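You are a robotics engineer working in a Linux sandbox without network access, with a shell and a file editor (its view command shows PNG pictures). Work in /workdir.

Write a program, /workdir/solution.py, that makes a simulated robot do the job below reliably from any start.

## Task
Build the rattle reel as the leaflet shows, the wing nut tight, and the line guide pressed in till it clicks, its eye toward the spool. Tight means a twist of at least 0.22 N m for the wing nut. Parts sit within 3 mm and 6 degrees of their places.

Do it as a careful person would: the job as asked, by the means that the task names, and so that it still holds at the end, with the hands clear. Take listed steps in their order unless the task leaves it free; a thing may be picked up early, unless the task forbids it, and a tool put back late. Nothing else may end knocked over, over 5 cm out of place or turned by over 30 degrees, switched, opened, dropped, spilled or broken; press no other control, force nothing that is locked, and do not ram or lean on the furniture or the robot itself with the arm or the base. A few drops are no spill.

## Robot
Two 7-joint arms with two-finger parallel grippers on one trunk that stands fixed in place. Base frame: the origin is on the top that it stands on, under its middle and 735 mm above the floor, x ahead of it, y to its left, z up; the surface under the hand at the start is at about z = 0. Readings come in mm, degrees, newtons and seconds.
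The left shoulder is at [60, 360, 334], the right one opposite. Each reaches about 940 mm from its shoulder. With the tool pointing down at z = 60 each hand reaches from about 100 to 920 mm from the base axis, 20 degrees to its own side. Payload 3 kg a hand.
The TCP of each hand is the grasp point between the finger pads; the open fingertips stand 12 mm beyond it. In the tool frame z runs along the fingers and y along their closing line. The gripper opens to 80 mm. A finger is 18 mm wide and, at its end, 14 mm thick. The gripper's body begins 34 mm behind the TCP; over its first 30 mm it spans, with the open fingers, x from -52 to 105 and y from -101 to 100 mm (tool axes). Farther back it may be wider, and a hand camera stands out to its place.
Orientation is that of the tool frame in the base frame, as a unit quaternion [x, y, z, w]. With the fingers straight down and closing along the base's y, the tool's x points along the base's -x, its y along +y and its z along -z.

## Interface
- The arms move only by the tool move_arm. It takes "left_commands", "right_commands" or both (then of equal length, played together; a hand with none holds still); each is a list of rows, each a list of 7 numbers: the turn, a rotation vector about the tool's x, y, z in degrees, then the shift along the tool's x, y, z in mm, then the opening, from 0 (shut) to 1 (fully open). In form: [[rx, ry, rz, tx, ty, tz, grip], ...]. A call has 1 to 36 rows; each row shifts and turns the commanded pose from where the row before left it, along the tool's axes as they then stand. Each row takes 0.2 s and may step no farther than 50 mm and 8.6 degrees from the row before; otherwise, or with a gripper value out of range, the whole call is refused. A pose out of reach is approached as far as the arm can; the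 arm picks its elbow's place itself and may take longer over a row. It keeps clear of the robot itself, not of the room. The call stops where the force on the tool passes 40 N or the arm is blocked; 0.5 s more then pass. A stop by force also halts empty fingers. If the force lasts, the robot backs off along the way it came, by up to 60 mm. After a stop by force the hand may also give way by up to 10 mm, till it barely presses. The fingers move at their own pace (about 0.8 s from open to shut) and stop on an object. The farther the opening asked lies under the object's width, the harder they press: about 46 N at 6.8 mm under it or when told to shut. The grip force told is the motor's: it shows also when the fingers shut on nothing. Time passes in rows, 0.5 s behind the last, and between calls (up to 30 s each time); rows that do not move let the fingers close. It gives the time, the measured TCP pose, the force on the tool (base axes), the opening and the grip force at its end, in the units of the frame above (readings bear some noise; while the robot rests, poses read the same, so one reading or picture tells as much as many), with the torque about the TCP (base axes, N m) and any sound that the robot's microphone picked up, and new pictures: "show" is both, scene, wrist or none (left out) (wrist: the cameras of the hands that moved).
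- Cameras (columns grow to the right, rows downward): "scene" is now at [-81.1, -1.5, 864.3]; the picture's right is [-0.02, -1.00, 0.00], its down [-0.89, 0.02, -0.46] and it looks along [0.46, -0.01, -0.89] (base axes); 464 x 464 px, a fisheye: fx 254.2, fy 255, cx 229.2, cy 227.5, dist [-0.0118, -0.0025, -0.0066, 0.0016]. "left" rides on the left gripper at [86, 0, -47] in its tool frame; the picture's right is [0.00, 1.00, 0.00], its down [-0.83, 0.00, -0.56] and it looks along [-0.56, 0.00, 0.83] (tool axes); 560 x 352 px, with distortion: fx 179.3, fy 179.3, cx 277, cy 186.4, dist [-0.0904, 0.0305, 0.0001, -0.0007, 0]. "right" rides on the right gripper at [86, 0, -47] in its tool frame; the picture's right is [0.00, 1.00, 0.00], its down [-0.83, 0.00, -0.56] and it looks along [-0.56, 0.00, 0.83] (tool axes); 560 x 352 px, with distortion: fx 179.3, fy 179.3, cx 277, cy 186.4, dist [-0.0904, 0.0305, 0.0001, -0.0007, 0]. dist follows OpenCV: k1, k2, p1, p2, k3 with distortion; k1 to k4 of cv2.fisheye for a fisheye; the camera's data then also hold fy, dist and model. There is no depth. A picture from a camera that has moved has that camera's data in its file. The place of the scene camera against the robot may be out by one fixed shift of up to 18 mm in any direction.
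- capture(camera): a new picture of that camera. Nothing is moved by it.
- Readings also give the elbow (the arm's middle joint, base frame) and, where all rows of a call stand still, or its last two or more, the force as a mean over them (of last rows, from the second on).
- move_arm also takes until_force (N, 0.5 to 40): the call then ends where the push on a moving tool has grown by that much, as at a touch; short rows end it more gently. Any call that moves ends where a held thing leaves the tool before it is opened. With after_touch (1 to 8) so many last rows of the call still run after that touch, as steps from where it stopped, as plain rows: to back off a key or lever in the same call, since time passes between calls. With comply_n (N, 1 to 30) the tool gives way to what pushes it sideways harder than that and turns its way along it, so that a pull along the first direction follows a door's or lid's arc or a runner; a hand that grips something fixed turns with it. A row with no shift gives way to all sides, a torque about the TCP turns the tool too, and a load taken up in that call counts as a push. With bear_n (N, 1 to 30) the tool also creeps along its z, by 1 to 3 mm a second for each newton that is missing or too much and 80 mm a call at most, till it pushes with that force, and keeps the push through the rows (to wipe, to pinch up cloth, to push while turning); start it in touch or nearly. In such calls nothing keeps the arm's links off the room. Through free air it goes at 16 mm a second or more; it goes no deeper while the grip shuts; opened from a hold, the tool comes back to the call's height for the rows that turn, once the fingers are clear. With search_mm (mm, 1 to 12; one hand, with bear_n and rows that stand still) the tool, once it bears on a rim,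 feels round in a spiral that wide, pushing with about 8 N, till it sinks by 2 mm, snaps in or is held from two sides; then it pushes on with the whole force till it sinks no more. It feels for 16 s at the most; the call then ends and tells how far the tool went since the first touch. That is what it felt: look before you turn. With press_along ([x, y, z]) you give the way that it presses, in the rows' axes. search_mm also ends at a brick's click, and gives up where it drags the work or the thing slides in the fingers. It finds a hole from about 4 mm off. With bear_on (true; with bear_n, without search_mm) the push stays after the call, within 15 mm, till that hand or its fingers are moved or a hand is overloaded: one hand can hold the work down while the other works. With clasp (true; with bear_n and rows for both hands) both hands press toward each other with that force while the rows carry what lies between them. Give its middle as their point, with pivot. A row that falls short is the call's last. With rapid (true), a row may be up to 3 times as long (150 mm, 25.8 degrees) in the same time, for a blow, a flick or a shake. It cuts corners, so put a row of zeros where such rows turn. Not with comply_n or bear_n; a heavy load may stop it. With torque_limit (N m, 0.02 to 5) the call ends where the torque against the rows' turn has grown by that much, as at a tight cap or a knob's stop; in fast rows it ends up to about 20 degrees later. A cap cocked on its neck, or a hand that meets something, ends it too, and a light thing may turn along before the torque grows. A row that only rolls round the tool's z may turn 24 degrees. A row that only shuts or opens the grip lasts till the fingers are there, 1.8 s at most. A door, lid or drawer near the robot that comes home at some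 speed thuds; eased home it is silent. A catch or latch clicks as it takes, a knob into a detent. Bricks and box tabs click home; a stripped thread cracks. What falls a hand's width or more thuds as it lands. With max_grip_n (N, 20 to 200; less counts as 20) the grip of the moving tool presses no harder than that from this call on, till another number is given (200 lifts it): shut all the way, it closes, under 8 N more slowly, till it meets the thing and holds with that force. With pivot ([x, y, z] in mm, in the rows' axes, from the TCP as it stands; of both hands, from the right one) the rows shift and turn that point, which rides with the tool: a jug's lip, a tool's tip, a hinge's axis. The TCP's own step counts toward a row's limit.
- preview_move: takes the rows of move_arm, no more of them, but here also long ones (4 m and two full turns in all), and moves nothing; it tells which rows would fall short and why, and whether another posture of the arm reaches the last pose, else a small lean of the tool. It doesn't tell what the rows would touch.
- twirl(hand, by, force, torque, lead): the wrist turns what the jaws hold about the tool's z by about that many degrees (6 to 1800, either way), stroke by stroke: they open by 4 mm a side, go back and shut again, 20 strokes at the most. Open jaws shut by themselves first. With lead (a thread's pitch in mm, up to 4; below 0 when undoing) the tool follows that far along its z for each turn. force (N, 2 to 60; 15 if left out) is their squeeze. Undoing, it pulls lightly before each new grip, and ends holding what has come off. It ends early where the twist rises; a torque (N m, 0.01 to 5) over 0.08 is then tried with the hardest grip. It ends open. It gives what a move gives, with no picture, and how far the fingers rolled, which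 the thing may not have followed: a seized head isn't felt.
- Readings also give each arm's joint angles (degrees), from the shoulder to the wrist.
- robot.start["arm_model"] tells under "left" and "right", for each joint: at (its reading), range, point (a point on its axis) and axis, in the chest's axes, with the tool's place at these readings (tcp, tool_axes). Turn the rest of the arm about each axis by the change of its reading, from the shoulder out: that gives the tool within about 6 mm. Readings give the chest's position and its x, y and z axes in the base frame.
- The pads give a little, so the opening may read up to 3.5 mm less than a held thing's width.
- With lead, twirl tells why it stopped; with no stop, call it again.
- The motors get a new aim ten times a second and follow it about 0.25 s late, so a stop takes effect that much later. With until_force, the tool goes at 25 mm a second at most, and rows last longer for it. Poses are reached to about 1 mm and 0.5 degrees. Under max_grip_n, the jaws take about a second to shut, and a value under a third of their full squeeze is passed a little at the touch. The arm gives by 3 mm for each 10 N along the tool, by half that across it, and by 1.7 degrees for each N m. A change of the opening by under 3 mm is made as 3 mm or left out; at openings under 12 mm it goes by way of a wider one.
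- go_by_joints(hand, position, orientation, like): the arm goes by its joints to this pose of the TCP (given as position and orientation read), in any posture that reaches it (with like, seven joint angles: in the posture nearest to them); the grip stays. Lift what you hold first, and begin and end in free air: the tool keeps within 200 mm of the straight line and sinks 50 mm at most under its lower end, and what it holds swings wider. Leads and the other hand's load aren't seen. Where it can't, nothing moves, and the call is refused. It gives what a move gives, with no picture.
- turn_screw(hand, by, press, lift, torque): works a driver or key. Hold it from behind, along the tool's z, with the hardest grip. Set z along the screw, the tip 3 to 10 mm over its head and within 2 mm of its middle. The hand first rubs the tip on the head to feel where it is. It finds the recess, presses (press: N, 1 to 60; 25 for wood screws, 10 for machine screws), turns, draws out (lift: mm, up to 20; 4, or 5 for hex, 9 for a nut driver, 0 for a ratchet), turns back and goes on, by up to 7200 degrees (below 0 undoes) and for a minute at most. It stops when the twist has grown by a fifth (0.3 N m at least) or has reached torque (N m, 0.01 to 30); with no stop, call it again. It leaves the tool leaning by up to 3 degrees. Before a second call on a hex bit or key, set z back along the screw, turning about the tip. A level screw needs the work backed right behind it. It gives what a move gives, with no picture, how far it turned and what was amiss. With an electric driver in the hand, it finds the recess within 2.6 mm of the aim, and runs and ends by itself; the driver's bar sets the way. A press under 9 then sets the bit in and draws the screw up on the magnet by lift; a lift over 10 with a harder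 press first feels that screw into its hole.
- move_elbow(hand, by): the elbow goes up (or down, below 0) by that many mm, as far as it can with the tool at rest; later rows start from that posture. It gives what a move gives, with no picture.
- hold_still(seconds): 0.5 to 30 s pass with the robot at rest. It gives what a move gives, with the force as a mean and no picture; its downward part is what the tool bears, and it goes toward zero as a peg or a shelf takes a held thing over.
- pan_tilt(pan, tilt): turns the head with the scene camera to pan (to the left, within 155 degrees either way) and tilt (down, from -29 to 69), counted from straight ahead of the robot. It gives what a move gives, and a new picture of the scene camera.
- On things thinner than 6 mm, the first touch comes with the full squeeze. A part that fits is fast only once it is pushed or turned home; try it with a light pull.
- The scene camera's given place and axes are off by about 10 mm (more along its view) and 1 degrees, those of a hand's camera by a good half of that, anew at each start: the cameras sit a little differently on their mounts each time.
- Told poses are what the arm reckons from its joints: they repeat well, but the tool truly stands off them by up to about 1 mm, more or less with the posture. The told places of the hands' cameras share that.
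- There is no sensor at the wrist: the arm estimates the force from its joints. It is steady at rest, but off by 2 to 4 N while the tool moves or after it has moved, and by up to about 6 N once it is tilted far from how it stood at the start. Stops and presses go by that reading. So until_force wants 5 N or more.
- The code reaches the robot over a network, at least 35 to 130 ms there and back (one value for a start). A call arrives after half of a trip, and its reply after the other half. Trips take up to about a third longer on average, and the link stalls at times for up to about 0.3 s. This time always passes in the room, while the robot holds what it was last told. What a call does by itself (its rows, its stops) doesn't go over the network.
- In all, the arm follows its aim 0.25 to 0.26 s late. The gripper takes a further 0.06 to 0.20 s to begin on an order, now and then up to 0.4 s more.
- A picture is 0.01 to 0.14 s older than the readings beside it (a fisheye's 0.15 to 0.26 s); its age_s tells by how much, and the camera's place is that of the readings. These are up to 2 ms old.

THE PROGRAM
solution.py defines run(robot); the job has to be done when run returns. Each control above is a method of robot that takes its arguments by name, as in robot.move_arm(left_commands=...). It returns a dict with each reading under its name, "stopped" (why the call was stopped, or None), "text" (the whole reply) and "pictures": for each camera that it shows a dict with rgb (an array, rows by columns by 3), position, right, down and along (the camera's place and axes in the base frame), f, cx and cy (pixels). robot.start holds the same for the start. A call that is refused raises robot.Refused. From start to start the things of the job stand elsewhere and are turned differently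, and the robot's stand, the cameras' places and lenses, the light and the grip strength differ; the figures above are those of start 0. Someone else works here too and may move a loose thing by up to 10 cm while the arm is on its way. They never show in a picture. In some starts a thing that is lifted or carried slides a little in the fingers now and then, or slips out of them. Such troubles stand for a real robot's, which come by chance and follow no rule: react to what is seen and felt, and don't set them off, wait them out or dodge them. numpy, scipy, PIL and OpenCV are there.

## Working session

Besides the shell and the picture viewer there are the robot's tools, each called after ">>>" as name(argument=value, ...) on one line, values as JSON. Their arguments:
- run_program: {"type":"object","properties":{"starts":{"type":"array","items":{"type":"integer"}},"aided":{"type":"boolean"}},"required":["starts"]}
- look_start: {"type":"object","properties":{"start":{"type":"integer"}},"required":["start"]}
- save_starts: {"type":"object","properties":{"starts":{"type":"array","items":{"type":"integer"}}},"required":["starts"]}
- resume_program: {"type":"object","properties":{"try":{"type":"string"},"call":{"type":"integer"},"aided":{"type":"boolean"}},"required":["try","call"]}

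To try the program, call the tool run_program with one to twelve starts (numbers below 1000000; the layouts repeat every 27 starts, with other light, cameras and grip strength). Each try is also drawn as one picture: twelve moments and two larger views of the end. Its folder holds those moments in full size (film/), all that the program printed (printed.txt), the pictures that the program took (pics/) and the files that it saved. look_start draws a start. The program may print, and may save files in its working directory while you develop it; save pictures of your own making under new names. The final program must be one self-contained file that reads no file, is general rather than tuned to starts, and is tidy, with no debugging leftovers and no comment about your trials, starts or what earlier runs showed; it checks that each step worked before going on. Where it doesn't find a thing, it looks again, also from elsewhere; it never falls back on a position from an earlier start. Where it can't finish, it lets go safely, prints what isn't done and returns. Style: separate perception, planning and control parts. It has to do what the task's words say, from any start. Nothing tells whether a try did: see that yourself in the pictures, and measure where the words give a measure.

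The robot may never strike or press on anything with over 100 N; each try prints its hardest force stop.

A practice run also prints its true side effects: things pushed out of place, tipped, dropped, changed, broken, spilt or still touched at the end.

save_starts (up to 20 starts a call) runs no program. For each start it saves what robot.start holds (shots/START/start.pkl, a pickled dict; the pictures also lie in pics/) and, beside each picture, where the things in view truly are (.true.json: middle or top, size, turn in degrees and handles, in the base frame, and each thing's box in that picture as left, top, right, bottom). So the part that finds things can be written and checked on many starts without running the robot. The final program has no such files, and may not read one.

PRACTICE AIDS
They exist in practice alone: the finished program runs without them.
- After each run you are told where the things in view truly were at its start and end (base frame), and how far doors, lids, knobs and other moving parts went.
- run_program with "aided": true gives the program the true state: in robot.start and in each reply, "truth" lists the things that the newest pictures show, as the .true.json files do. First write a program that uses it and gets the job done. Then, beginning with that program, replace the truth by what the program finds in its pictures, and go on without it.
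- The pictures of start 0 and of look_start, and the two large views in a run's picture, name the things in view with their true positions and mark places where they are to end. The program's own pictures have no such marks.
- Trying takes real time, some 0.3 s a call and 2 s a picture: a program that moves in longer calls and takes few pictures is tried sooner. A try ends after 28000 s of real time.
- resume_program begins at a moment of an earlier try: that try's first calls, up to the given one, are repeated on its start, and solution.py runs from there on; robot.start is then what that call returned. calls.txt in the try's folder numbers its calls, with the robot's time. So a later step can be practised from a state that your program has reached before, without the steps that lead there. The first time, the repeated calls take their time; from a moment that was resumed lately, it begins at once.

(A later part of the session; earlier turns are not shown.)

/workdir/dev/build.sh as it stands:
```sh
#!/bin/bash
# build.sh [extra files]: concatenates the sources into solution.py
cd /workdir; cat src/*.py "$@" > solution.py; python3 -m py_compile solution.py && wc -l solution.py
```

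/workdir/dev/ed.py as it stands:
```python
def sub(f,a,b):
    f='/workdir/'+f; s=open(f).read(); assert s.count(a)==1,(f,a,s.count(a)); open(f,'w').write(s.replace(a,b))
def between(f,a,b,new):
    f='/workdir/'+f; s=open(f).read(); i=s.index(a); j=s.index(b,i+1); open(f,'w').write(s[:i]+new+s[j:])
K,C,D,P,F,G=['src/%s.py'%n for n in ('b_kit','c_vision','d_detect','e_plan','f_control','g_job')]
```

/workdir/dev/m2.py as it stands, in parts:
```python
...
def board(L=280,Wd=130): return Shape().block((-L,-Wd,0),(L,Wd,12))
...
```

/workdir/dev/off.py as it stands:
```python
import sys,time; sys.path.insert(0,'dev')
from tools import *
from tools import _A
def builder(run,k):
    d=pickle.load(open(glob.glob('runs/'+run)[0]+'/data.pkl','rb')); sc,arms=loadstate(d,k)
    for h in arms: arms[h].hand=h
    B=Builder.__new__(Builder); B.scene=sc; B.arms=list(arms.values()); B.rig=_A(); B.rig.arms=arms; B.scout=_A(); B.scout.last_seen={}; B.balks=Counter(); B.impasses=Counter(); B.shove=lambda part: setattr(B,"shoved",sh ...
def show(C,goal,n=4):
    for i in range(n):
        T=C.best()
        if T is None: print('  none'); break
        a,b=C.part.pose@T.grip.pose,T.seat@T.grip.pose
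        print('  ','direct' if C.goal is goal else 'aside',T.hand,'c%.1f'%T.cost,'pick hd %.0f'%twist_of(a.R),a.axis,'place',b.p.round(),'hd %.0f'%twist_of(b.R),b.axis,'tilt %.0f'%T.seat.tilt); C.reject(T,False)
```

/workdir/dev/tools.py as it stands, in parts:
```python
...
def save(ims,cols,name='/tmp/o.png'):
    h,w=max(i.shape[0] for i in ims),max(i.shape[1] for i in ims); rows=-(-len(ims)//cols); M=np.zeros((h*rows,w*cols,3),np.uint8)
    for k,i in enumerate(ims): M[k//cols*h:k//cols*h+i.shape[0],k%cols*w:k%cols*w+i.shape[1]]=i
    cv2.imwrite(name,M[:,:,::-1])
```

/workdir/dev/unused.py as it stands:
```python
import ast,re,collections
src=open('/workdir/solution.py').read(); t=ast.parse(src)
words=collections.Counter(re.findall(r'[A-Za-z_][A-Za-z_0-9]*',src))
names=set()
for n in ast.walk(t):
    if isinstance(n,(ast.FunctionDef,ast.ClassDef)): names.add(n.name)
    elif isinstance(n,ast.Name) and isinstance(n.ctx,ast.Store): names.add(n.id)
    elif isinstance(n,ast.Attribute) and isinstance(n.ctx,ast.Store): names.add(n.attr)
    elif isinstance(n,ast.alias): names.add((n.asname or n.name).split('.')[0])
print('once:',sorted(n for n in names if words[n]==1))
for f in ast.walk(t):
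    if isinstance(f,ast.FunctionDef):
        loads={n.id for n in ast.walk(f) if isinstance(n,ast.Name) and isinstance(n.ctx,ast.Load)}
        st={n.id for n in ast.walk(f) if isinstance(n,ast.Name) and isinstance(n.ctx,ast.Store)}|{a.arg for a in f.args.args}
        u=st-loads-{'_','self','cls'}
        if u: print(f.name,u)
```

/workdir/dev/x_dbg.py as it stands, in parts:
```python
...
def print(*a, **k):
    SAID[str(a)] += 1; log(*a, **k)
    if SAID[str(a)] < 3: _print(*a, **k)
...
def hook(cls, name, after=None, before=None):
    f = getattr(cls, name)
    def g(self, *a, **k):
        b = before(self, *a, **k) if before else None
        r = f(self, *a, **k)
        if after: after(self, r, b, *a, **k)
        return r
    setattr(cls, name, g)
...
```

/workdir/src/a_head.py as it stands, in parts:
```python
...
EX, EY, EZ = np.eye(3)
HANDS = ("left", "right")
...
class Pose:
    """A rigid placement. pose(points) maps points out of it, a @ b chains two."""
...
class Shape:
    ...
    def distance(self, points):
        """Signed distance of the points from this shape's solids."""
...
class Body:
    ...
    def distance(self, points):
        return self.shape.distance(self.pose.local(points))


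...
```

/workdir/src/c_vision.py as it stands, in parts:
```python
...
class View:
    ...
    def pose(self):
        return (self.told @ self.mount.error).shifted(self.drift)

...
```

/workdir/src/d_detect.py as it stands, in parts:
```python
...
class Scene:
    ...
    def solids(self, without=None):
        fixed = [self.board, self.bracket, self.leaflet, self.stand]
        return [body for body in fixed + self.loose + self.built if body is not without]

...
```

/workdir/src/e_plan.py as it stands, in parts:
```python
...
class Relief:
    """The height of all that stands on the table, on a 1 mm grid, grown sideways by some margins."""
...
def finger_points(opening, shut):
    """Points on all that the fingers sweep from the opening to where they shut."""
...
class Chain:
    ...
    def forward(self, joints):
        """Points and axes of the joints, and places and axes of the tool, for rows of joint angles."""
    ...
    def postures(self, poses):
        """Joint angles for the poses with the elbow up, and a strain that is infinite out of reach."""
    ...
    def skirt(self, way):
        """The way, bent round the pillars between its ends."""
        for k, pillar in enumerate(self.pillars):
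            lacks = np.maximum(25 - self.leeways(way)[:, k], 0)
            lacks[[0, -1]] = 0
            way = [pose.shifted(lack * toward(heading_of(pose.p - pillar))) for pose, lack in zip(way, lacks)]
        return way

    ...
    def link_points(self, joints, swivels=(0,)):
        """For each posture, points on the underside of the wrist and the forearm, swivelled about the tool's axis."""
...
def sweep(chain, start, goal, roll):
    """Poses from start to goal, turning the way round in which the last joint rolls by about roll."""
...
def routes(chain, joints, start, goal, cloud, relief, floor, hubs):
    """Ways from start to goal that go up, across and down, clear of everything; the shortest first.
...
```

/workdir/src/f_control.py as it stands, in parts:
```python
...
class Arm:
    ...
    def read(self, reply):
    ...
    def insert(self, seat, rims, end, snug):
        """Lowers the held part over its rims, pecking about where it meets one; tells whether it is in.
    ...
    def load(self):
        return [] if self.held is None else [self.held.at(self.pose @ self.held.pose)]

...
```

```bash
cd /workdir; cat > dev/t.py <<'EOF'
from off import *
B=builder('083_start435','c113'); out=[]
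for f in sorted(glob.glob('runs/0[5-8]*/data.pkl')):
    try: P=pickle.load(open(f,'rb')).get('previews') or []
    except Exception: continue
    for h in HANDS:
        Q=[p for p in P if p[0]==h]
        if not Q: continue
        ch=B.rig.arms[h].chain; J=np.unique(np.array([p[3] for p in Q]).round(),axis=0)
        L=ch.link_points(J); d=np.hypot(L[...,0],L[...,1]).min(1); k=d.argmin()
        out.append((round(d[k]),f[5:-9],h,int((d<20).sum()),J[k].tolist(),ch.forward(J[[k]])[2][0].round().tolist()))
out.sort(); print(len(out)); print(*out[:16],sep='\n')
ch=B.rig.arms['right'].chain
for J in ([119.3,42.,-40.2,154.7,66.5,-27.2,-156.7],[116.9,40.9,-38.2,154.2,67.6,-28.6,-158.8],[124.4,33.1,-32.8,156.7,90.,-33.,-173.2],[116.4,28.,-27.8,155.8,91.5,-32.7,-179.7]):
    L=ch.link_points(np.array([J])); print(np.hypot(L[...,0],L[...,1]).min())
EOF
timeout 200 python3 -c "import sys,os;sys.path.insert(0,'dev');exec(open('dev/t.py').read())"; sed -n '/^def sweep/,/^def escapes/p' src/e_plan.py
```

```text
238
(1, '063_start301', 'left', 7, [84.0, 18.0, -2.0, 137.0, 1.0, 25.0, 15.0], [131.0, -136.0, 89.0])
(1, '069_start350', 'left', 2, [41.0, 22.0, 42.0, 141.0, -32.0, 27.0, -121.0], [78.0, -108.0, 83.0])
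(2, '052_start227', 'left', 7, [106.0, 13.0, -27.0, 134.0, 4.0, 48.0, -15.0], [158.0, -96.0, 135.0])
(2, '058_start245', 'left', 2, [62.0, 20.0, 21.0, 137.0, -18.0, 26.0, -24.0], [103.0, -134.0, 83.0])
(2, '059_start250', 'left', 2, [76.0, 33.0, 13.0, 131.0, 9.0, -3.0, -29.0], [71.0, -219.0, 48.0])
(2, '059_start269', 'right', 1, [42.0, 22.0, 54.0, 135.0, 104.0, -0.0, 44.0], [51.0, 156.0, 134.0])
(2, '060_start222', 'left', 2, [78.0, 12.0, 0.0, 149.0, -2.0, 19.0, -108.0], [150.0, -68.0, 83.0])
(2, '064_start310', 'left', 6, [66.0, 14.0, 19.0, 135.0, 10.0, 33.0, -104.0], [86.0, -149.0, 132.0])
(2, '065_start310', 'left', 4, [104.0, 24.0, -14.0, 127.0, -4.0, 39.0, -18.0], [79.0, -156.0, 82.0])
(2, '069_start361', 'left', 5, [87.0, 6.0, -8.0, 149.0, 23.0, 19.0, -63.0], [156.0, -90.0, 130.0])
(2, '078_start378', 'left', 9, [28.0, 22.0, 55.0, 144.0, -20.0, 31.0, -110.0], [63.0, -82.0, 94.0])
(2, '078_start380', 'left', 2, [48.0, 23.0, 33.0, 137.0, -28.0, 27.0, -77.0], [107.0, -129.0, 78.0])
(2, '083_start435', 'left', 10, [75.0, 6.0, 4.0, 151.0, 8.0, 14.0, -19.0], [151.0, -91.0, 128.0])
(2, '083_start444', 'left', 2, [59.0, 18.0, 24.0, 141.0, -20.0, 24.0, -109.0], [96.0, -114.0, 83.0])
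(3, '057_start232', 'left', 4, [114.0, 12.0, -33.0, 146.0, 19.0, 40.0, 5.0], [125.0, -33.0, 91.0])
(3, '057_start241', 'left', 2, [73.0, 14.0, 7.0, 145.0, -5.0, 20.0, -96.0], [134.0, -97.0, 88.0])
2.9798662637353677
6.367601191962015
14.124280359095344
20.119286523757037
def sweep(chain, start, goal, roll):
    """Poses from start to goal, turning the way round in which the last joint rolls by about roll."""
    wanted = chain.roll_sense * roll + chain.bearing(goal) - chain.bearing(start)
    first = twist_of(start.R)
    twist = wanted + wrap(twist_of(goal.R) - first - wanted)
    swings = [Rotation.from_matrix(turn_between(-EZ, pose.axis)).as_rotvec() for pose in (start, goal)]
    count = 1 + int(max(np.linalg.norm(goal.p - start.p) / 42, abs(twist) / 7.5,
                        np.degrees(np.linalg.norm(swings[1] - swings[0])) / 7.5))
    return [Pose(start.p + t * (goal.p - start.p),
                 Rotation.from_rotvec((1 - t) * swings[0] + t * swings[1]).as_matrix() @ tool_down(first + t * twist))
            for t in np.arange(1, count + 1) / count]


def routes(chain, joints, start, goal, cloud, relief, floor, hubs):
    """Ways from start to goal that go up, across and down, clear of everything; the shortest first.

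    None of them folds the elbow to its end: the arm gets round that by postures which it can't leave.
    """
    first_fold = chain.postures([start])[0][0, 3]
    for hub in [None, *hubs]:
        stops = [goal]
        if hub is not None:
            halfway = sweep(chain, start, goal, chain.postures([goal])[0][0, 6] - joints[6])
            stops.insert(0, Pose([*hub[:2], max(start.p[2], goal.p[2])], tool_down(twist_of(halfway[len(halfway) // 2].R))))
        way, roll = [start], joints[6]
        for stop, posture in zip(stops, chain.postures(stops)[0]):
            way += sweep(chain, way[-1], stop, posture[6] - roll)
            roll = posture[6]
        way = chain.skirt(way)
        links, points = chain.link_points(chain.postures(way)[0], (-50, 0, 50)), np.array([pose(cloud) for pose in way])
        rises = [relief.rise(points, -1) + 10, floor - points[:, :, 2].min(1), relief.rise(links, -1) + 15]
        heights = maximum_filter1d([pose.p[2] for pose in way] + np.max(rises, 0), 3)
        ends = np.linspace(max(start.p[2], heights[0]), max(goal.p[2], heights[-1]), len(way))
        level = np.maximum(ends, np.minimum(np.maximum.accumulate(heights), np.maximum.accumulate(heights[::-1])[::-1]))
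        way = [Pose([*pose.p[:2], z], pose.R) for pose, z in zip(way, level)] + [goal]
        if level.max() < 460 and chain.postures(way)[0][:, 3].max() < max(chain.limits[1, 3], first_fold + 1):
            yield way


def escapes(start, cloud, relief):
```

```bash
cd /workdir; cat > dev/t.py <<'EOF'
from off import *
B=builder('083_start435','c113'); sc=B.scene; ch=B.rig.arms['right'].chain
P=pickle.load(open('runs/083_start435/data.pkl','rb'))['previews']
ks=[k for k,p in enumerate(P) if p[0]=='right' and abs(p[1][0]-359.7)<1 and abs(p[1][1]+54.9)<1]
for k in range(ks[0]-3,ks[0]+5):
    p=P[k]; J=np.array([p[3]]); pts=ch.forward(J)[0][0]; L=ch.link_points(J)[0]
    print(p[0],p[1],p[3],'wrist',pts[5].round(),'elbow',pts[3].round(),'low',L[L[:,2].argmin()].round(),p[5][:90])
J=np.array([P[ks[0]][3]]); L=ch.link_points(J)[0]
print([(b.name,round(b.distance(L).min())) for b in sc.solids() if b.distance(L).min()<70])
print(L.reshape(-1,len(ch.BOWL),3)[:,-12:].mean(1).round())
EOF
timeout 200 python3 -c "import sys,os;sys.path.insert(0,'dev');exec(open('dev/t.py').read())"; python3 - <<'EOF'
from PIL import Image
Image.open('/workdir/runs/083_start435/film/03_190s.png').resize((700,700)).save('/workdir/pics/m083.png')
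EOF
```

```text
Traceback (most recent call last):
  File "<string>", line 1, in <module>
    import sys,os;sys.path.insert(0,'dev');exec(open('dev/t.py').read())
                                           ~~~~^^^^^^^^^^^^^^^^^^^^^^^^^
  File "<string>", line 5, in <module>
IndexError: list index out of range
```

```bash
cd /workdir; cat > dev/t.py <<'EOF'
from off import *
B=builder('083_start435','c113'); sc=B.scene; ch=B.rig.arms['right'].chain
P=pickle.load(open('runs/083_start435/data.pkl','rb'))['previews']
ks=[k for k,p in enumerate(P) if p[0]=='right' and abs(p[1][0]-359.7)<5 and abs(p[1][1]+54.9)<5]
print(ks)
for k in range(ks[0]-3,ks[0]+5):
    p=P[k]; J=np.array([p[3]]); pts=ch.forward(J)[0][0]; L=ch.link_points(J)[0]
    print(p[0],p[1],p[3],'wrist',pts[5].round(),'elbow',pts[3].round(),'low',L[L[:,2].argmin()].round(),p[5][:90])
J=np.array([P[ks[0]][3]]); L=ch.link_points(J)[0]
print([(b.name,round(b.distance(L).min())) for b in sc.solids() if b.distance(L).min()<70])
print(L.reshape(-1,len(ch.BOWL),3)[:,-12:].mean(1).round())
EOF
timeout 200 python3 -c "import sys,os;sys.path.insert(0,'dev');exec(open('dev/t.py').read())"
```

```text
[33, 34, 35, 36, 37]
right [591.9, -320.0, 83.0] [-14.6, 27.9, 15.5, 120.0, 10.2, 47.0, -138.9] wrist [ 555. -363.  301.] elbow [ 277. -394.  576.] low [ 640. -372.  218.] every row is in reach
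right [591.7, -319.9, 83.0] [-14.6, 27.9, 15.5, 120.1, 10.2, 47.0, -138.9] wrist [ 555. -363.  301.] elbow [ 277. -394.  576.] low [ 639. -372.  217.] every row is in reach
right [593.0, -318.3, 42.9] [-14.6, 33.3, 15.6, 118.9, 8.7, 42.8, -140.4] wrist [ 556. -362.  261.] elbow [ 298. -399.  555.] low [ 641. -370.  178.] every row is in reach
right [358.7, -55.7, 75.5] [116.9, 47.4, -36.4, 152.5, 63.7, -28.3, -150.0] wrist [ 150. -100.  146.] elbow [-22. -90. 499.] low [148. -96.  90.] every row is in reach
right [358.7, -55.7, 75.5] [116.9, 47.4, -36.4, 152.5, 63.7, -28.3, -150.0] wrist [ 150. -100.  146.] elbow [-22. -90. 499.] low [148. -96.  90.] right hand would fall short: row 4 (row 4: the arm would meet the robot's body; short by 4
right [358.7, -55.7, 75.5] [116.9, 47.4, -36.4, 152.5, 63.7, -28.3, -150.0] wrist [ 150. -100.  146.] elbow [-22. -90. 499.] low [148. -96.  90.] right hand would fall short: row 9, 11 (row 9: the arm would meet the robot's body; short 
right [358.7, -55.7, 75.5] [116.9, 47.4, -36.4, 152.5, 63.7, -28.3, -150.0] wrist [ 150. -100.  146.] elbow [-22. -90. 499.] low [148. -96.  90.] right hand would fall short: row 11 (row 11: joint 1 at its end (1 is at the shoulder); sh
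right [358.7, -55.7, 75.5] [116.9, 47.4, -36.4, 152.5, 63.7, -28.3, -150.0] wrist [ 150. -100.  146.] elbow [-22. -90. 499.] low [148. -96.  90.] every row is in reach
[('stand', 59), ('red half', 38)]
[[ 198.  -56.  206.]
 [  56.  -48.  338.]
 [  26.  -32.  399.]
 [ -22.  -90.  499.]
 [ 148.  -96.  144.]
 [ 162. -135.  161.]
 [ 176. -174.  179.]
 [ 145. -153.  238.]
 [ 107. -115.  290.]]
```

View /workdir/pics/m083.png

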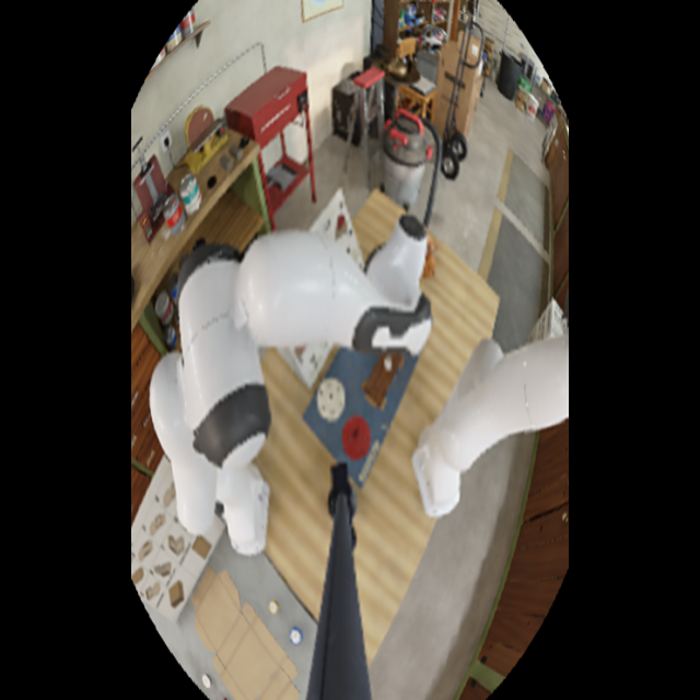

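```bash
cd /workdir; cat > dev/t.py <<'EOF'
from off import *
B=builder('083_start435','c113'); ch=B.rig.arms['right'].chain
tot=0;ev=0
for f in sorted(glob.glob('runs/0[5-8]*/data.pkl')):
    try: d=pickle.load(open(f,'rb')); P=d.get('previews') or []
    except Exception: continue
    tot+=bool(P)
    for h in HANDS:
        Q=[p for p in P if p[0]==h]; ch=B.rig.arms[h].chain
        for a,b in zip(Q,Q[1:]):
            if b[3][5]<-12 and a[3][5]>5:
                s,g=(Pose(np.array(p[1]),Rotation.from_quat(p[2]).as_matrix()) for p in (a,b))
                sc=B.scene; hubs=[sc.board.pose([x,0,0]) for x in (0,200)]+[ch.shoulder+430*EX]
                W=list(routes(ch,np.array(a[3]),s,g,finger_points(20,20),Relief([sc.board]),85,hubs))
                J=[ch.postures(w)[0] for w in W]
                print(f[5:-9],h,np.round(a[3]).astype(int),np.round(b[3]).astype(int),'model end',ch.postures([g])[0][0,4:6].round(),'min|j6|',[int(j[:,5].min()) for j in J],'max dj5',[int(np.abs(np.diff(j[:,4])).max()) for j in J]); ev+=1
print(tot,ev)
EOF
timeout 280 python3 -c "import sys,os;sys.path.insert(0,'dev');exec(open('dev/t.py').read())"
```

```text
052_start226 left [ 47  69  26  62 -15  26 -25] [ 38  31  27 142  -8 -17 -24] model end [112.   8.] min|j6| [7, 6, 7, 7] max dj5 [11, 33, 29, 9]
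052_start227 right [  61  -34 -106  141   -9   53   56] [ 56 -37 -92 168  37 -22  96] model end [113.  17.] min|j6| [17, 0, 2] max dj5 [11, 7, 5]
052_start233 left [ 51  67  19  62  -2  26 -32] [ 33  32  36 142  11 -17 -42] model end [111.   8.] min|j6| [7, 6, 7, 7] max dj5 [11, 32, 29, 8]
057_start220 left [ 47  69  26  62 -16  25 -21] [ 39  30  26 142 -10 -17 -21] model end [110.   7.] min|j6| [6, 6, 6, 6] max dj5 [11, 32, 30, 8]
057_start227 left [ 48  68  24  63 -15  24 -20] [ 38  31  27 142  -8 -17 -24] model end [111.   8.] min|j6| [7, 6, 7, 7] max dj5 [11, 32, 29, 8]
057_start230 left [ 48  69  25  62 -16  25 -21] [ 39  30  25 142  -9 -17 -22] model end [110.   7.] min|j6| [6, 6, 6, 6] max dj5 [11, 32, 30, 8]
057_start234 left [ 49  69  23  62  -9  25 -29] [ 36  32  30 142  -2 -18 -30] model end [112.   8.] min|j6| [7, 6, 7, 7] max dj5 [11, 33, 30, 9]
058_start224 left [ 49  68  23  62  -9  26 -29] [ 36  31  30 142   0 -18 -30] model end [113.   8.] min|j6| [7, 6, 7, 7] max dj5 [11, 33, 30, 9]
058_start246 right [ -13   34   14  118    9   44 -142] [ 126   38  -33  157   86  -30 -165] model end [-103.   45.] min|j6| [-21, 8, 1, 0] max dj5 [156, 39, 56, 61]
059_start242 right [ 29  28  62 134 -63  42 -71] [ 24  33  68 148  38 -14 100] model end [102.  15.] min|j6| [4, 14, 13, 12] max dj5 [8, 9, 9, 9]
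063_start298 right [ -5  15  19 135  56  36  55] [  69   23  -42  151    9  -19 -157] model end [-114.    9.] min|j6| [-15, 6, 3, 2] max dj5 [145, 8, 12, 14]
063_start300 left [ 46  70  27  61 -15  26 -26] [ 37  31  28 142  -8 -17 -24] model end [111.   8.] min|j6| [7, 6, 7, 7] max dj5 [11, 32, 29, 8]
063_start300 right [ -13   33   14  119   10   43 -141] [ 126   39  -33  157   86  -31 -165] model end [-103.   46.] min|j6| [-23, 8, 1, 0] max dj5 [157, 39, 57, 63]
063_start303 left [ 44  70  30  61 -22  27 -22] [ 41  30  23 142 -15 -17 -17] model end [111.   7.] min|j6| [6, 6, 6, 6] max dj5 [11, 33, 30, 8]
063_start307 left [ 46  36  29 106  20  56  58] [ 47  33  43 126  64 -16 100] model end [102.   2.] min|j6| [2, 2, 2, 2] max dj5 [16, 39, 32, 7]
063_start307 left [ 47  69  26  62 -15  26 -25] [ 39  30  26 142  -8 -18 -23] model end [112.   7.] min|j6| [6, 6, 6, 6] max dj5 [11, 33, 30, 9]
064_start316 left [ 72  26   6 123  15  29 -87] [ 118   37  -42  136  -24  -19 -126] model end [-115.    8.] min|j6| [0, 3, 3, -19] max dj5 [30, 44, 36, 143]
068_start343 left [ 73  25   5 128   1  17 -14] [128  46 -59 130 -59 -25 -87] model end [-114.    8.] min|j6| [2, 3, 2, -19] max dj5 [9, 23, 30, 142]
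076_start362 left [ 50  12  15 150 -10  19  24] [107  20 -49 153 -59 -12  73] model end [-97.   2.] min|j6| [1, 1, 1, -7] max dj5 [49, 49, 29, 126]
078_start381 right [ -16   35   16  116   12   48 -142] [ 120   41  -29  157   75  -27 -156] model end [-106.   41.] min|j6| [-15, 7, 2, 0] max dj5 [145, 35, 45, 53]
078_start382 right [-45  46  28  97  15  55  58] [-46  45  43 119  57 -20  98] model end [109.   4.] min|j6| [3, -11, 0, 1] max dj5 [17, 135, 7, 7]
078_start382 right [  4  48 -16  88 -24  61 -54] [  5  43 -32 113 -60 -13 -99] model end [-98.   4.] min|j6| [3, 3, 3, 3] max dj5 [14, 10, 13, 16]
078_start393 left [ 56  24  24 124  -7  27 -36] [  86   27  -16  131  -55  -20 -137] model end [112.   0.] min|j6| [0, 0, 0, 0] max dj5 [7, 17, 21, 8]
083_start435 right [ -15   33   16  119    9   43 -140] [ 117   47  -36  152   64  -28 -150] model end [-112.   44.] min|j6| [-14, 8, 2, 1] max dj5 [150, 37, 51, 57]
083_start435 right [ 23  15   7 147 -13   8  13] [-32  39  62 154  23 -24 111] model end [120.  16.] min|j6| [3, 4, 9, 9] max dj5 [9, 20, 14, 13]
083_start435 right [ 23  15   7 148 -12   8  12] [-33  40  62 154  26 -25 108] model end [121.  16.] min|j6| [3, 4, 8, 8] max dj5 [9, 20, 14, 13]
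125 26
```

```bash
cd /workdir; python3 - <<'EOF'
import sys; sys.path.insert(0,'dev')
from ed import *
sub(P,'''    None of them folds the elbow to its end: the arm gets round that by postures which it can't leave.
    """
    first_fold = chain.postures([start])[0][0, 3]
''','''    None of them folds the elbow to its end: the arm gets round that by postures which it can't leave.
    Those on which the wrist flips over come last, since they swing the elbow far aside.
    """
    first_fold, flipping = chain.postures([start])[0][0, 3], []
''')
sub(P,'''        if level.max() < 460 and chain.postures(way)[0][:, 3].max() < max(chain.limits[1, 3], first_fold + 1):
            yield way
''','''        folds, twists = chain.postures(way)[0][:, 3:5].T
        if level.max() < 460 and folds.max() < max(chain.limits[1, 3], first_fold + 1):
            if np.abs(np.diff(twists)).max() < 100:
                yield way
            else:
                flipping.append(way)
    yield from flipping
''')
EOF
cat > dev/x_l3b.py <<'EOF'

LAST = 3
hook(Builder, 'put_aside', lambda B, r, b, arm, T: print('  aside', arm.hand, arm.joints))
EOF
dev/build.sh dev/rec.py dev/x_dbg.py dev/x_l3b.py
```

```text
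2763 solution.py
```

>>> run_program(starts=[435,300], aided=true)

```text
start 435: the program ran to its end; ended at 297 s after 147 calls; force stops 0; side effects: none; picture: runs/084_start435/film.png
truly, at the start (base frame, mm): spool spacer middle [327.0, -105.0, 18.0], turned 92.0 degrees; spool bushing middle [377.0, -111.0, 47.0], turned -45.0 degrees; red spool half middle [144.0, -69.0, 34.0], turned -45.0 degrees; cream spool half middle [251.0, 12.0, 24.0], turned 63.0 degrees; reel bell middle [345.0, -359.0, 21.0], turned 97.0 degrees; reel bell middle [593.0, -319.0, 7.0], turned -118.0 degrees; reel bell middle [393.0, -189.0, 21.0], turned -91.0 degrees; spool rung middle [451.0, -249.0, 42.0], turned -45.0 degrees; spool rung middle [487.0, -284.0, 42.0], turned -45.0 degrees; spool rung middle [522.0, -320.0, 42.0], turned -45.0 degrees; spool rung middle [490.0, -210.0, 42.0], turned -45.0 degrees; spool rung middle [525.0, -245.0, 42.0], turned -45.0 degrees; spool rung middle [561.0, -281.0, 42.0], turned -45.0 degrees; drag washer middle [419.0, -153.0, 22.0], turned -45.0 degrees; line guide middle [430.0, -411.0, 49.0], turned -45.0 degrees; reel leaflet middle [512.0, 18.0, 133.0], turned -43.0 degrees
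truly, at the end (base frame, mm): spool bushing middle [303.0, -215.0, 78.0], turned -59.0 degrees; red spool half middle [303.0, -215.0, 65.0], turned -45.0 degrees; cream spool half middle [251.0, 12.0, 24.0], turned 63.0 degrees; reel bell middle [345.0, -359.0, 21.0], turned 97.0 degrees; reel bell middle [290.0, -79.0, 21.0], turned -163.0 degrees; reel bell middle [393.0, -189.0, 21.0], turned -91.0 degrees; spool rung middle [451.0, -249.0, 42.0], turned -45.0 degrees; spool rung middle [487.0, -284.0, 42.0], turned -45.0 degrees; spool rung middle [522.0, -320.0, 42.0], turned -45.0 degrees; spool rung middle [490.0, -210.0, 42.0], turned -45.0 degrees; spool rung middle [525.0, -245.0, 42.0], turned -45.0 degrees; spool rung middle [561.0, -281.0, 42.0], turned -45.0 degrees; drag washer middle [419.0, -153.0, 22.0], turned -45.0 degrees; wing nut middle [153.0, -182.0, 22.0], turned 100.0 degrees; reel bracket middle [287.0, -199.0, 70.0], turned -45.0 degrees; reel parts board middle [320.0, -168.0, 18.0], turned -45.0 degrees
  aside right [ -26.7  -53.5  123.6  167.9   38.7  -10.2 -112.1]
FAIL at 3 call 147  raise Stuck('LAST')                                                         ^^^^^^^^^^^^^^^^^^^ <run_path>.Stuck: LAST

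start 300: the program ran to its end; ended at 308 s after 147 calls; force stops 0; side effects: none; picture: runs/084_start300/film.png
truly, at the start (base frame, mm): spool spacer middle [327.0, -105.0, 18.0], turned 92.0 degrees; spool bushing middle [377.0, -111.0, 47.0], turned -45.0 degrees; red spool half middle [144.0, -69.0, 34.0], turned -45.0 degrees; cream spool half middle [251.0, 12.0, 24.0], turned 63.0 degrees; reel bell middle [345.0, -359.0, 21.0], turned 97.0 degrees; reel bell middle [593.0, -319.0, 7.0], turned -118.0 degrees; reel bell middle [393.0, -189.0, 21.0], turned -91.0 degrees; spool rung middle [451.0, -249.0, 42.0], turned -45.0 degrees; spool rung middle [487.0, -284.0, 42.0], turned -45.0 degrees; spool rung middle [522.0, -320.0, 42.0], turned -45.0 degrees; spool rung middle [490.0, -210.0, 42.0], turned -45.0 degrees; spool rung middle [525.0, -245.0, 42.0], turned -45.0 degrees; spool rung middle [561.0, -281.0, 42.0], turned -45.0 degrees; drag washer middle [419.0, -153.0, 22.0], turned -45.0 degrees; line guide middle [430.0, -411.0, 49.0], turned -45.0 degrees; reel leaflet middle [512.0, 18.0, 133.0], turned -43.0 degrees
truly, at the end (base frame, mm): spool bushing middle [303.0, -214.0, 78.0], turned -76.0 degrees; red spool half middle [304.0, -214.0, 65.0], turned -44.0 degrees; cream spool half middle [251.0, 12.0, 24.0], turned 63.0 degrees; reel bell middle [345.0, -359.0, 21.0], turned 97.0 degrees; reel bell middle [292.0, -78.0, 21.0], turned -167.0 degrees; reel bell middle [393.0, -189.0, 21.0], turned -91.0 degrees; spool rung middle [451.0, -249.0, 42.0], turned -45.0 degrees; spool rung middle [487.0, -284.0, 42.0], turned -45.0 degrees; spool rung middle [522.0, -320.0, 42.0], turned -45.0 degrees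; spool rung middle [490.0, -210.0, 42.0], turned -45.0 degrees; spool rung middle [525.0, -245.0, 42.0], turned -45.0 degrees; spool rung middle [561.0, -281.0, 42.0], turned -45.0 degrees; drag washer middle [419.0, -153.0, 22.0], turned -45.0 degrees; wing nut middle [153.0, -182.0, 22.0], turned 100.0 degrees; reel bracket middle [288.0, -198.0, 70.0], turned -45.0 degrees; reel parts board middle [320.0, -168.0, 18.0], turned -45.0 degrees
  aside right [  34.3    4.9   29.3  160.9 -103.6   47.2  -19.8]
FAIL at 3 call 147  raise Stuck('LAST')                                                         ^^^^^^^^^^^^^^^^^^^ <run_path>.Stuck: LAST
```

```bash
cd /workdir; sed -n '/move_away/,/FAIL/p' runs/084_start435/log.txt | cut -c1-170 | head -14; cat > dev/t.py <<'EOF'
from off import *
for r in ('084_start435','084_start300'):
    P=pickle.load(open(f'runs/{r}/data.pkl','rb'))['previews']
    ks=[k for k,p in enumerate(P) if p[0]=='right' and abs(p[1][0]-592)<8 and abs(p[1][1]+319)<8]
    for p in P[ks[0]:ks[-1]+5]: print(p[0],p[1],np.round(p[3]).astype(int),len(p[4]),p[5][:130])
    print()
EOF
python3 -c "import sys,os;sys.path.insert(0,'dev');exec(open('dev/t.py').read())"
```

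```text
2 move_away bell call 101 t 190 short 0
 take ASIDE tilt 97>26 r c6.4 lean 20 hd 133>180 fall 7 agr 0.73 moved [ 1.8 -0.2 -0. ] w 14.7/15
  aside right [ -26.7  -53.5  123.6  167.9   38.7  -10.2 -112.1]
2 place_part red half call 123 t 249 short 0
 take l c2.5 lean 0 hd -82>-82 fall 8 agr 0.77 moved [ 1.2 -0.6  0.1] w 21.3/22
 held 0.66 end 9.5 d [-0.3 -0.1 -0.8] [-0.2  1.1  0.2] off [ 1.1 -0.4 -0.6] 
 seen True 0.69 n580 [-0.2 -0.7 -0.6] true (array([-1.6, -0.1, -0.3]), -45.0, 0)
FAIL at 3 call 147  raise Stuck('LAST')                                                         ^^^^^^^^^^^^^^^^^^^ <run_path>.Stuck: LAST 
right [592.0, -319.6, 82.1] [ -14   28   15  120   10   48 -141] 14 every row is in reach
right [591.9, -319.6, 82.3] [ -14   28   15  120   10   48 -141] 1 every row is in reach
right [593.3, -319.6, 42.6] [ -14   33   15  119    9   43 -141] 12 every row is in reach
right [291.6, -77.3, 95.0] [ -27  -54  124  168   39  -10 -112] 17 every row is in reach
left [421.4, 263.4, 429.6] [ 15 -33   0 136   0  78   0] 12 every row is in reach
left [141.6, -64.3, 88.4] [ 48  12  28 150 -16  20   8] 10 every row is in reach
left [141.6, -64.2, 88.5] [ 48  12  28 150 -16  20   8] 1 every row is in reach

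right [591.4, -318.2, 83.7] [ -14   28   14  120   12   47 -140] 14 every row is in reach
right [591.1, -318.1, 83.7] [ -14   28   14  120   12   47 -140] 1 every row is in reach
right [592.3, -318.1, 43.6] [ -13   33   14  119   10   43 -142] 12 every row is in reach
right [291.1, -75.5, 97.1] [  34    5   29  161 -104   47  -20] 17 every row is in reach
left [421.1, 263.3, 429.5] [ 15 -33   0 136   0  78   0] 12 every row is in reach
left [142.0, -64.8, 89.1] [ 48  12  28 150 -16  20   8] 10 every row is in reach
left [142.0, -64.6, 89.2] [ 48  12  28 150 -16  20   8] 1 every row is in reach
```

```bash
cd /workdir; python3 - <<'EOF'
import sys; sys.path.insert(0,'dev')
from ed import *
sub(P,'''    Those on which the wrist flips over come last, since they swing the elbow far aside.
    """
    first_fold, flipping = chain.postures([start])[0][0, 3], []
''','''    """
    first_fold = chain.postures([start])[0][0, 3]
''')
sub(P,'''        folds, twists = chain.postures(way)[0][:, 3:5].T
        if level.max() < 460 and folds.max() < max(chain.limits[1, 3], first_fold + 1):
            if np.abs(np.diff(twists)).max() < 100:
                yield way
            else:
                flipping.append(way)
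    yield from flipping
''','''        if level.max() < 460 and chain.postures(way)[0][:, 3].max() < max(chain.limits[1, 3], first_fold + 1):
            yield way
''')
sub(P,'''        way = chain.skirt(way)
''','''        way = chain.skirt(unflipped(chain, way))
''')
sub(P,'''def routes(chain,''','''def unflipped(chain, way):
    """The way; or, if the wrist flips over on it and so swings the elbow aside, one on which all joints turn evenly."""
    postures = chain.postures(way)[0]
    if np.abs(np.diff(postures[:, 4])).max() < 100:
        return way
    between = np.linspace(postures[0], postures[-1], 3 + int(np.abs(postures[-1] - postures[0]).max() / 5))[1:-1]
    return [way[0], *map(chain.pose_at, between), way[-1]]


def routes(chain,''')
EOF
cat > dev/t.py <<'EOF'
from off import *
B=builder('083_start435','c113'); n=hit=0
for f in ['runs/058_start246','runs/063_start298','runs/078_start381','runs/083_start435','runs/078_start382','runs/084_start300']:
    P=pickle.load(open(f+'/data.pkl','rb'))['previews']
    for h in HANDS:
        Q=[p for p in P if p[0]==h]; ch=B.rig.arms[h].chain
        for a,b in zip(Q,Q[1:]):
            s,g=(Pose(np.array(p[1]),Rotation.from_quat(p[2]).as_matrix()) for p in (a,b))
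            if np.linalg.norm(s.p-g.p)<60 or max(s.p[2],g.p[2])>300: continue
            w=[s]+sweep(ch,s,g,ch.postures([g])[0][0,6]-a[3][6]); n+=1
            if unflipped(ch,w) is not w:
                hit+=1; W=next(routes(ch,np.array(a[3]),s,g,finger_points(20,20),Relief(B.scene.solids()),85,[]),None)
                if W is None: print(f,h,'none'); continue
                J=ch.postures(W)[0]; print(f[5:],h,np.round(a[3]).astype(int),'->',J[-1].round(),'min j6 %.0f dj5 %.0f top %.0f n %d'%(J[:,5].min(),np.abs(np.diff(J[:,4])).max(),max(p.p[2] for p in W),len(W)))
print(n,hit)
EOF
timeout 250 python3 -c "import sys,os;sys.path.insert(0,'dev');exec(open('dev/t.py').read())"; dev/build.sh dev/rec.py dev/x_dbg.py dev/x_l3b.py
```

```text
058_start246 right [ -13   34   14  118    9   44 -142] -> [  64.    3.    0.  161. -103.   45.  -20.] min j6 45 dj5 5 top 109 n 29
058_start246 right [ 126   38  -33  157   86  -30 -165] -> [ 22.  13.   0. 147.  93.  46.  27.] min j6 45 dj5 5 top 104 n 43
063_start298 right [  69   23  -42  151    9  -19 -157] -> [ -8. -12.   0. 154.  26.  55.  39.] min j6 9 dj5 5 top 192 n 31
078_start381 right [ -16   35   16  116   12   48 -142] -> [  61.   11.    0.  158. -106.   41.  -17.] min j6 39 dj5 6 top 109 n 30
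078_start381 right [ 120   41  -29  157   74  -28 -154] -> [ 46.  10.   0. 151. 119.  34.  22.] min j6 33 dj5 5 top 104 n 49
083_start435 right [ -15   33   16  119    9   43 -140] -> [  56.   14.    0.  151. -112.   44.  -17.] min j6 43 dj5 5 top 109 n 30
084_start300 right [ -13   33   14  119   10   43 -142] -> [  64.    4.    0.  161. -103.   45.  -19.] min j6 45 dj5 5 top 109 n 30
284 7
2766 solution.py
```

>>> run_program(starts=[435,381], aided=true)

```text
start 435: the program ran to its end; ended at 316 s after 147 calls; force stops 0; side effects: none; picture: runs/085_start435/film.png
truly, at the start (base frame, mm): spool spacer middle [327.0, -105.0, 18.0], turned 92.0 degrees; spool bushing middle [377.0, -111.0, 47.0], turned -45.0 degrees; red spool half middle [144.0, -69.0, 34.0], turned -45.0 degrees; cream spool half middle [251.0, 12.0, 24.0], turned 63.0 degrees; reel bell middle [345.0, -359.0, 21.0], turned 97.0 degrees; reel bell middle [593.0, -319.0, 7.0], turned -118.0 degrees; reel bell middle [393.0, -189.0, 21.0], turned -91.0 degrees; spool rung middle [451.0, -249.0, 42.0], turned -45.0 degrees; spool rung middle [487.0, -284.0, 42.0], turned -45.0 degrees; spool rung middle [522.0, -320.0, 42.0], turned -45.0 degrees; spool rung middle [490.0, -210.0, 42.0], turned -45.0 degrees; spool rung middle [525.0, -245.0, 42.0], turned -45.0 degrees; spool rung middle [561.0, -281.0, 42.0], turned -45.0 degrees; drag washer middle [419.0, -153.0, 22.0], turned -45.0 degrees; line guide middle [430.0, -411.0, 49.0], turned -45.0 degrees; reel leaflet middle [512.0, 18.0, 133.0], turned -43.0 degrees
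truly, at the end (base frame, mm): spool bushing middle [303.0, -215.0, 78.0], turned -60.0 degrees; red spool half middle [303.0, -214.0, 65.0], turned -45.0 degrees; cream spool half middle [251.0, 12.0, 24.0], turned 63.0 degrees; reel bell middle [345.0, -359.0, 21.0], turned 97.0 degrees; reel bell middle [294.0, -77.0, 21.0], turned -159.0 degrees; reel bell middle [393.0, -189.0, 21.0], turned -91.0 degrees; spool rung middle [451.0, -249.0, 42.0], turned -45.0 degrees; spool rung middle [487.0, -284.0, 42.0], turned -45.0 degrees; spool rung middle [522.0, -320.0, 42.0], turned -45.0 degrees; spool rung middle [490.0, -210.0, 42.0], turned -45.0 degrees; spool rung middle [525.0, -245.0, 42.0], turned -45.0 degrees; spool rung middle [561.0, -281.0, 42.0], turned -45.0 degrees; drag washer middle [419.0, -153.0, 22.0], turned -45.0 degrees; wing nut middle [153.0, -182.0, 22.0], turned 100.0 degrees; reel bracket middle [287.0, -198.0, 70.0], turned -45.0 degrees; reel parts board middle [320.0, -168.0, 18.0], turned -45.0 degrees
  aside right [  37.6    4.8   25.9  161.  -103.7   47.   -19.7]
FAIL at 3 call 147  raise Stuck('LAST')                                                         ^^^^^^^^^^^^^^^^^^^ <run_path>.Stuck: LAST

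start 381: the program ran to its end; ended at 321 s after 151 calls; force stops 0; side effects: none; picture: runs/085_start381/film.png
truly, at the start (base frame, mm): spool spacer middle [327.0, -105.0, 18.0], turned 92.0 degrees; spool bushing middle [377.0, -111.0, 47.0], turned -45.0 degrees; red spool half middle [144.0, -69.0, 34.0], turned -45.0 degrees; cream spool half middle [251.0, 12.0, 24.0], turned 63.0 degrees; reel bell middle [345.0, -359.0, 21.0], turned 97.0 degrees; reel bell middle [593.0, -319.0, 7.0], turned -118.0 degrees; reel bell middle [393.0, -189.0, 21.0], turned -91.0 degrees; spool rung middle [451.0, -249.0, 42.0], turned -45.0 degrees; spool rung middle [487.0, -284.0, 42.0], turned -45.0 degrees; spool rung middle [522.0, -320.0, 42.0], turned -45.0 degrees; spool rung middle [490.0, -210.0, 42.0], turned -45.0 degrees; spool rung middle [525.0, -245.0, 42.0], turned -45.0 degrees; spool rung middle [561.0, -281.0, 42.0], turned -45.0 degrees; drag washer middle [419.0, -153.0, 22.0], turned -45.0 degrees; line guide middle [430.0, -411.0, 49.0], turned -45.0 degrees; reel leaflet middle [512.0, 18.0, 133.0], turned -43.0 degrees
truly, at the end (base frame, mm): spool bushing middle [305.0, -214.0, 78.0], turned -49.0 degrees; red spool half middle [305.0, -214.0, 65.0], turned -45.0 degrees; cream spool half middle [251.0, 12.0, 24.0], turned 63.0 degrees; reel bell middle [345.0, -359.0, 21.0], turned 97.0 degrees; reel bell middle [296.0, -76.0, 21.0], turned -158.0 degrees; reel bell middle [384.0, -75.0, 21.0], turned 140.0 degrees; spool rung middle [451.0, -249.0, 42.0], turned -45.0 degrees; spool rung middle [487.0, -284.0, 42.0], turned -45.0 degrees; spool rung middle [522.0, -320.0, 42.0], turned -45.0 degrees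; spool rung middle [490.0, -210.0, 42.0], turned -45.0 degrees; spool rung middle [525.0, -245.0, 42.0], turned -45.0 degrees; spool rung middle [561.0, -281.0, 42.0], turned -45.0 degrees; drag washer middle [419.0, -153.0, 22.0], turned -45.0 degrees; wing nut middle [153.0, -182.0, 22.0], turned 100.0 degrees; reel bracket middle [289.0, -199.0, 70.0], turned -45.0 degrees; reel parts board middle [320.0, -168.0, 18.0], turned -45.0 degrees
  aside right [  35.4    4.9   25.1  160.2 -104.2   41.7  -21.7]
  aside right [ 31.9   9.9   8.6 150.4  -4.5  20.  -30.2]
FAIL at 3 call 151  raise Stuck('LAST')                                                         ^^^^^^^^^^^^^^^^^^^ <run_path>.Stuck: LAST
```

```bash
cd /workdir; dev/build.sh; python3 dev/unused.py; python3 -c "import solution"; awk 'length>127 {print FNR": "$0}' solution.py; grep -n "open(\|pickle\|truth" solution.py; diff dev/solution_082.py solution.py | grep -c '^[<>]'
```

```text
2632 solution.py
once: ['__call__', '__matmul__', 'run']
49
```

```bash
cd /workdir; rm -rf dev/src_bak13; cp -r src dev/src_bak13; cp solution.py dev/solution_086.py; diff dev/solution_082.py solution.py
```

```text
371,372c371,372
<     for y in range(0, 297, 27):
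<         shape.solid_box((-210, y, -6), (210, y + 27, 0), sheet)
---
>     for low, high in itertools.pairwise([*range(0, 12, 3), *range(12, 81, 6), *range(81, 298, 27)]):
>         shape.solid_box((-210, low, -6), (210, high, 0), sheet)
1312a1313,1321
> def unflipped(chain, way):
>     """The way; or, if the wrist flips over on it and so swings the elbow aside, one on which all joints turn evenly."""
>     postures = chain.postures(way)[0]
>     if np.abs(np.diff(postures[:, 4])).max() < 100:
>         return way
>     between = np.linspace(postures[0], postures[-1], 3 + int(np.abs(postures[-1] - postures[0]).max() / 5))[1:-1]
>     return [way[0], *map(chain.pose_at, between), way[-1]]
> 
> 
1328c1337
<         way = chain.skirt(way)
---
>         way = chain.skirt(unflipped(chain, way))
1385c1394
< SKEWS = {"spacer": (18, -18), "bell": (22, -22, 45, -45), "wing nut": (18, -18)}
---
> SKEWS = {"spacer": (18, -18), "bell": (11, -11, 22, -22, 33, -33, 45, -45), "wing nut": (18, -18)}
1469c1478
<         sides = (0,) if skew and width > 30 else (0, 3, -3, 4.5, -4.5, 6, -6)
---
>         sides = (0,) if skew and width > 30 else (0, 3, -3, 4.5, -4.5, 6, -6) + (7.5, -7.5) * (closing == 2)
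1519c1528
<     def __init__(self, part, goal, scene, arms, grips, most=None, held=False):
---
>     def __init__(self, part, goal, scene, arms, grips, most=None, held=False, limit=TOO_HARD):
1521c1530
<         self.part, self.goal, self.arms = part, goal, arms
---
>         self.part, self.goal, self.arms, self.limit = part, goal, arms, limit
1526c1535
<         kept = np.argsort(picks.min(0))[:max((picks.min(0) < TOO_HARD).sum(), 1)]
---
>         kept = np.argsort(picks.min(0))[:max((picks.min(0) < limit).sum(), 1)]
1539c1548
<         if total[a, g, s] < TOO_HARD:
---
>         if total[a, g, s] < self.limit:
1627c1636
<     choices = Choices(part, goal, scene, arms, grips, most=40) if goal.seats else None
---
>     choices = Choices(part, goal, scene, arms, grips, most=40, limit=limit) if goal.seats else None
1630c1639
<         if not transfer or transfer.cost > limit:
---
>         if not transfer:
1641c1650
< def plan(part, goal, scene, arms, roundabout, balked):
---
> def plan(part, goal, scene, arms, roundabout, balked, limit):
1644c1653
<     balked says that the arms couldn't follow the direct way, which then comes last.
---
>     balked says that the arms couldn't follow the direct way, which then comes last; limit is the most that a move may cost.
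1653c1662
<         aside = detour(part, scene, arms, lambda: direct().best(), limit=min(cost - 2, TOO_HARD))
---
>         aside = detour(part, scene, arms, lambda: direct().best(), limit=min(cost - 2, limit))
2272c2281
<         self.tight, self.clicked, self.balks = False, False, Counter()
---
>         self.tight, self.clicked, self.balks, self.impasses = False, False, Counter(), Counter()
2293c2302,2306
<         """Choices for one of the step's parts; a part that no hand can get at is pushed out of its place."""
---
>         """Choices for one of the step's parts.
> 
>         A part that no hand can get at is pushed out of its place; where that can't be done, poorer grips will do next time.
>         """
>         limit = TOO_HARD + 12 * self.impasses[step.name]
2297c2310
<             plans = [plan(part, goal, self.scene, self.arms, roundabout, balked=self.balks[part] == 1)
---
>             plans = [plan(part, goal, self.scene, self.arms, roundabout, self.balks[part] == 1, limit)
2315a2329,2330
>         else:
>             self.impasses[part.name] += 1
```

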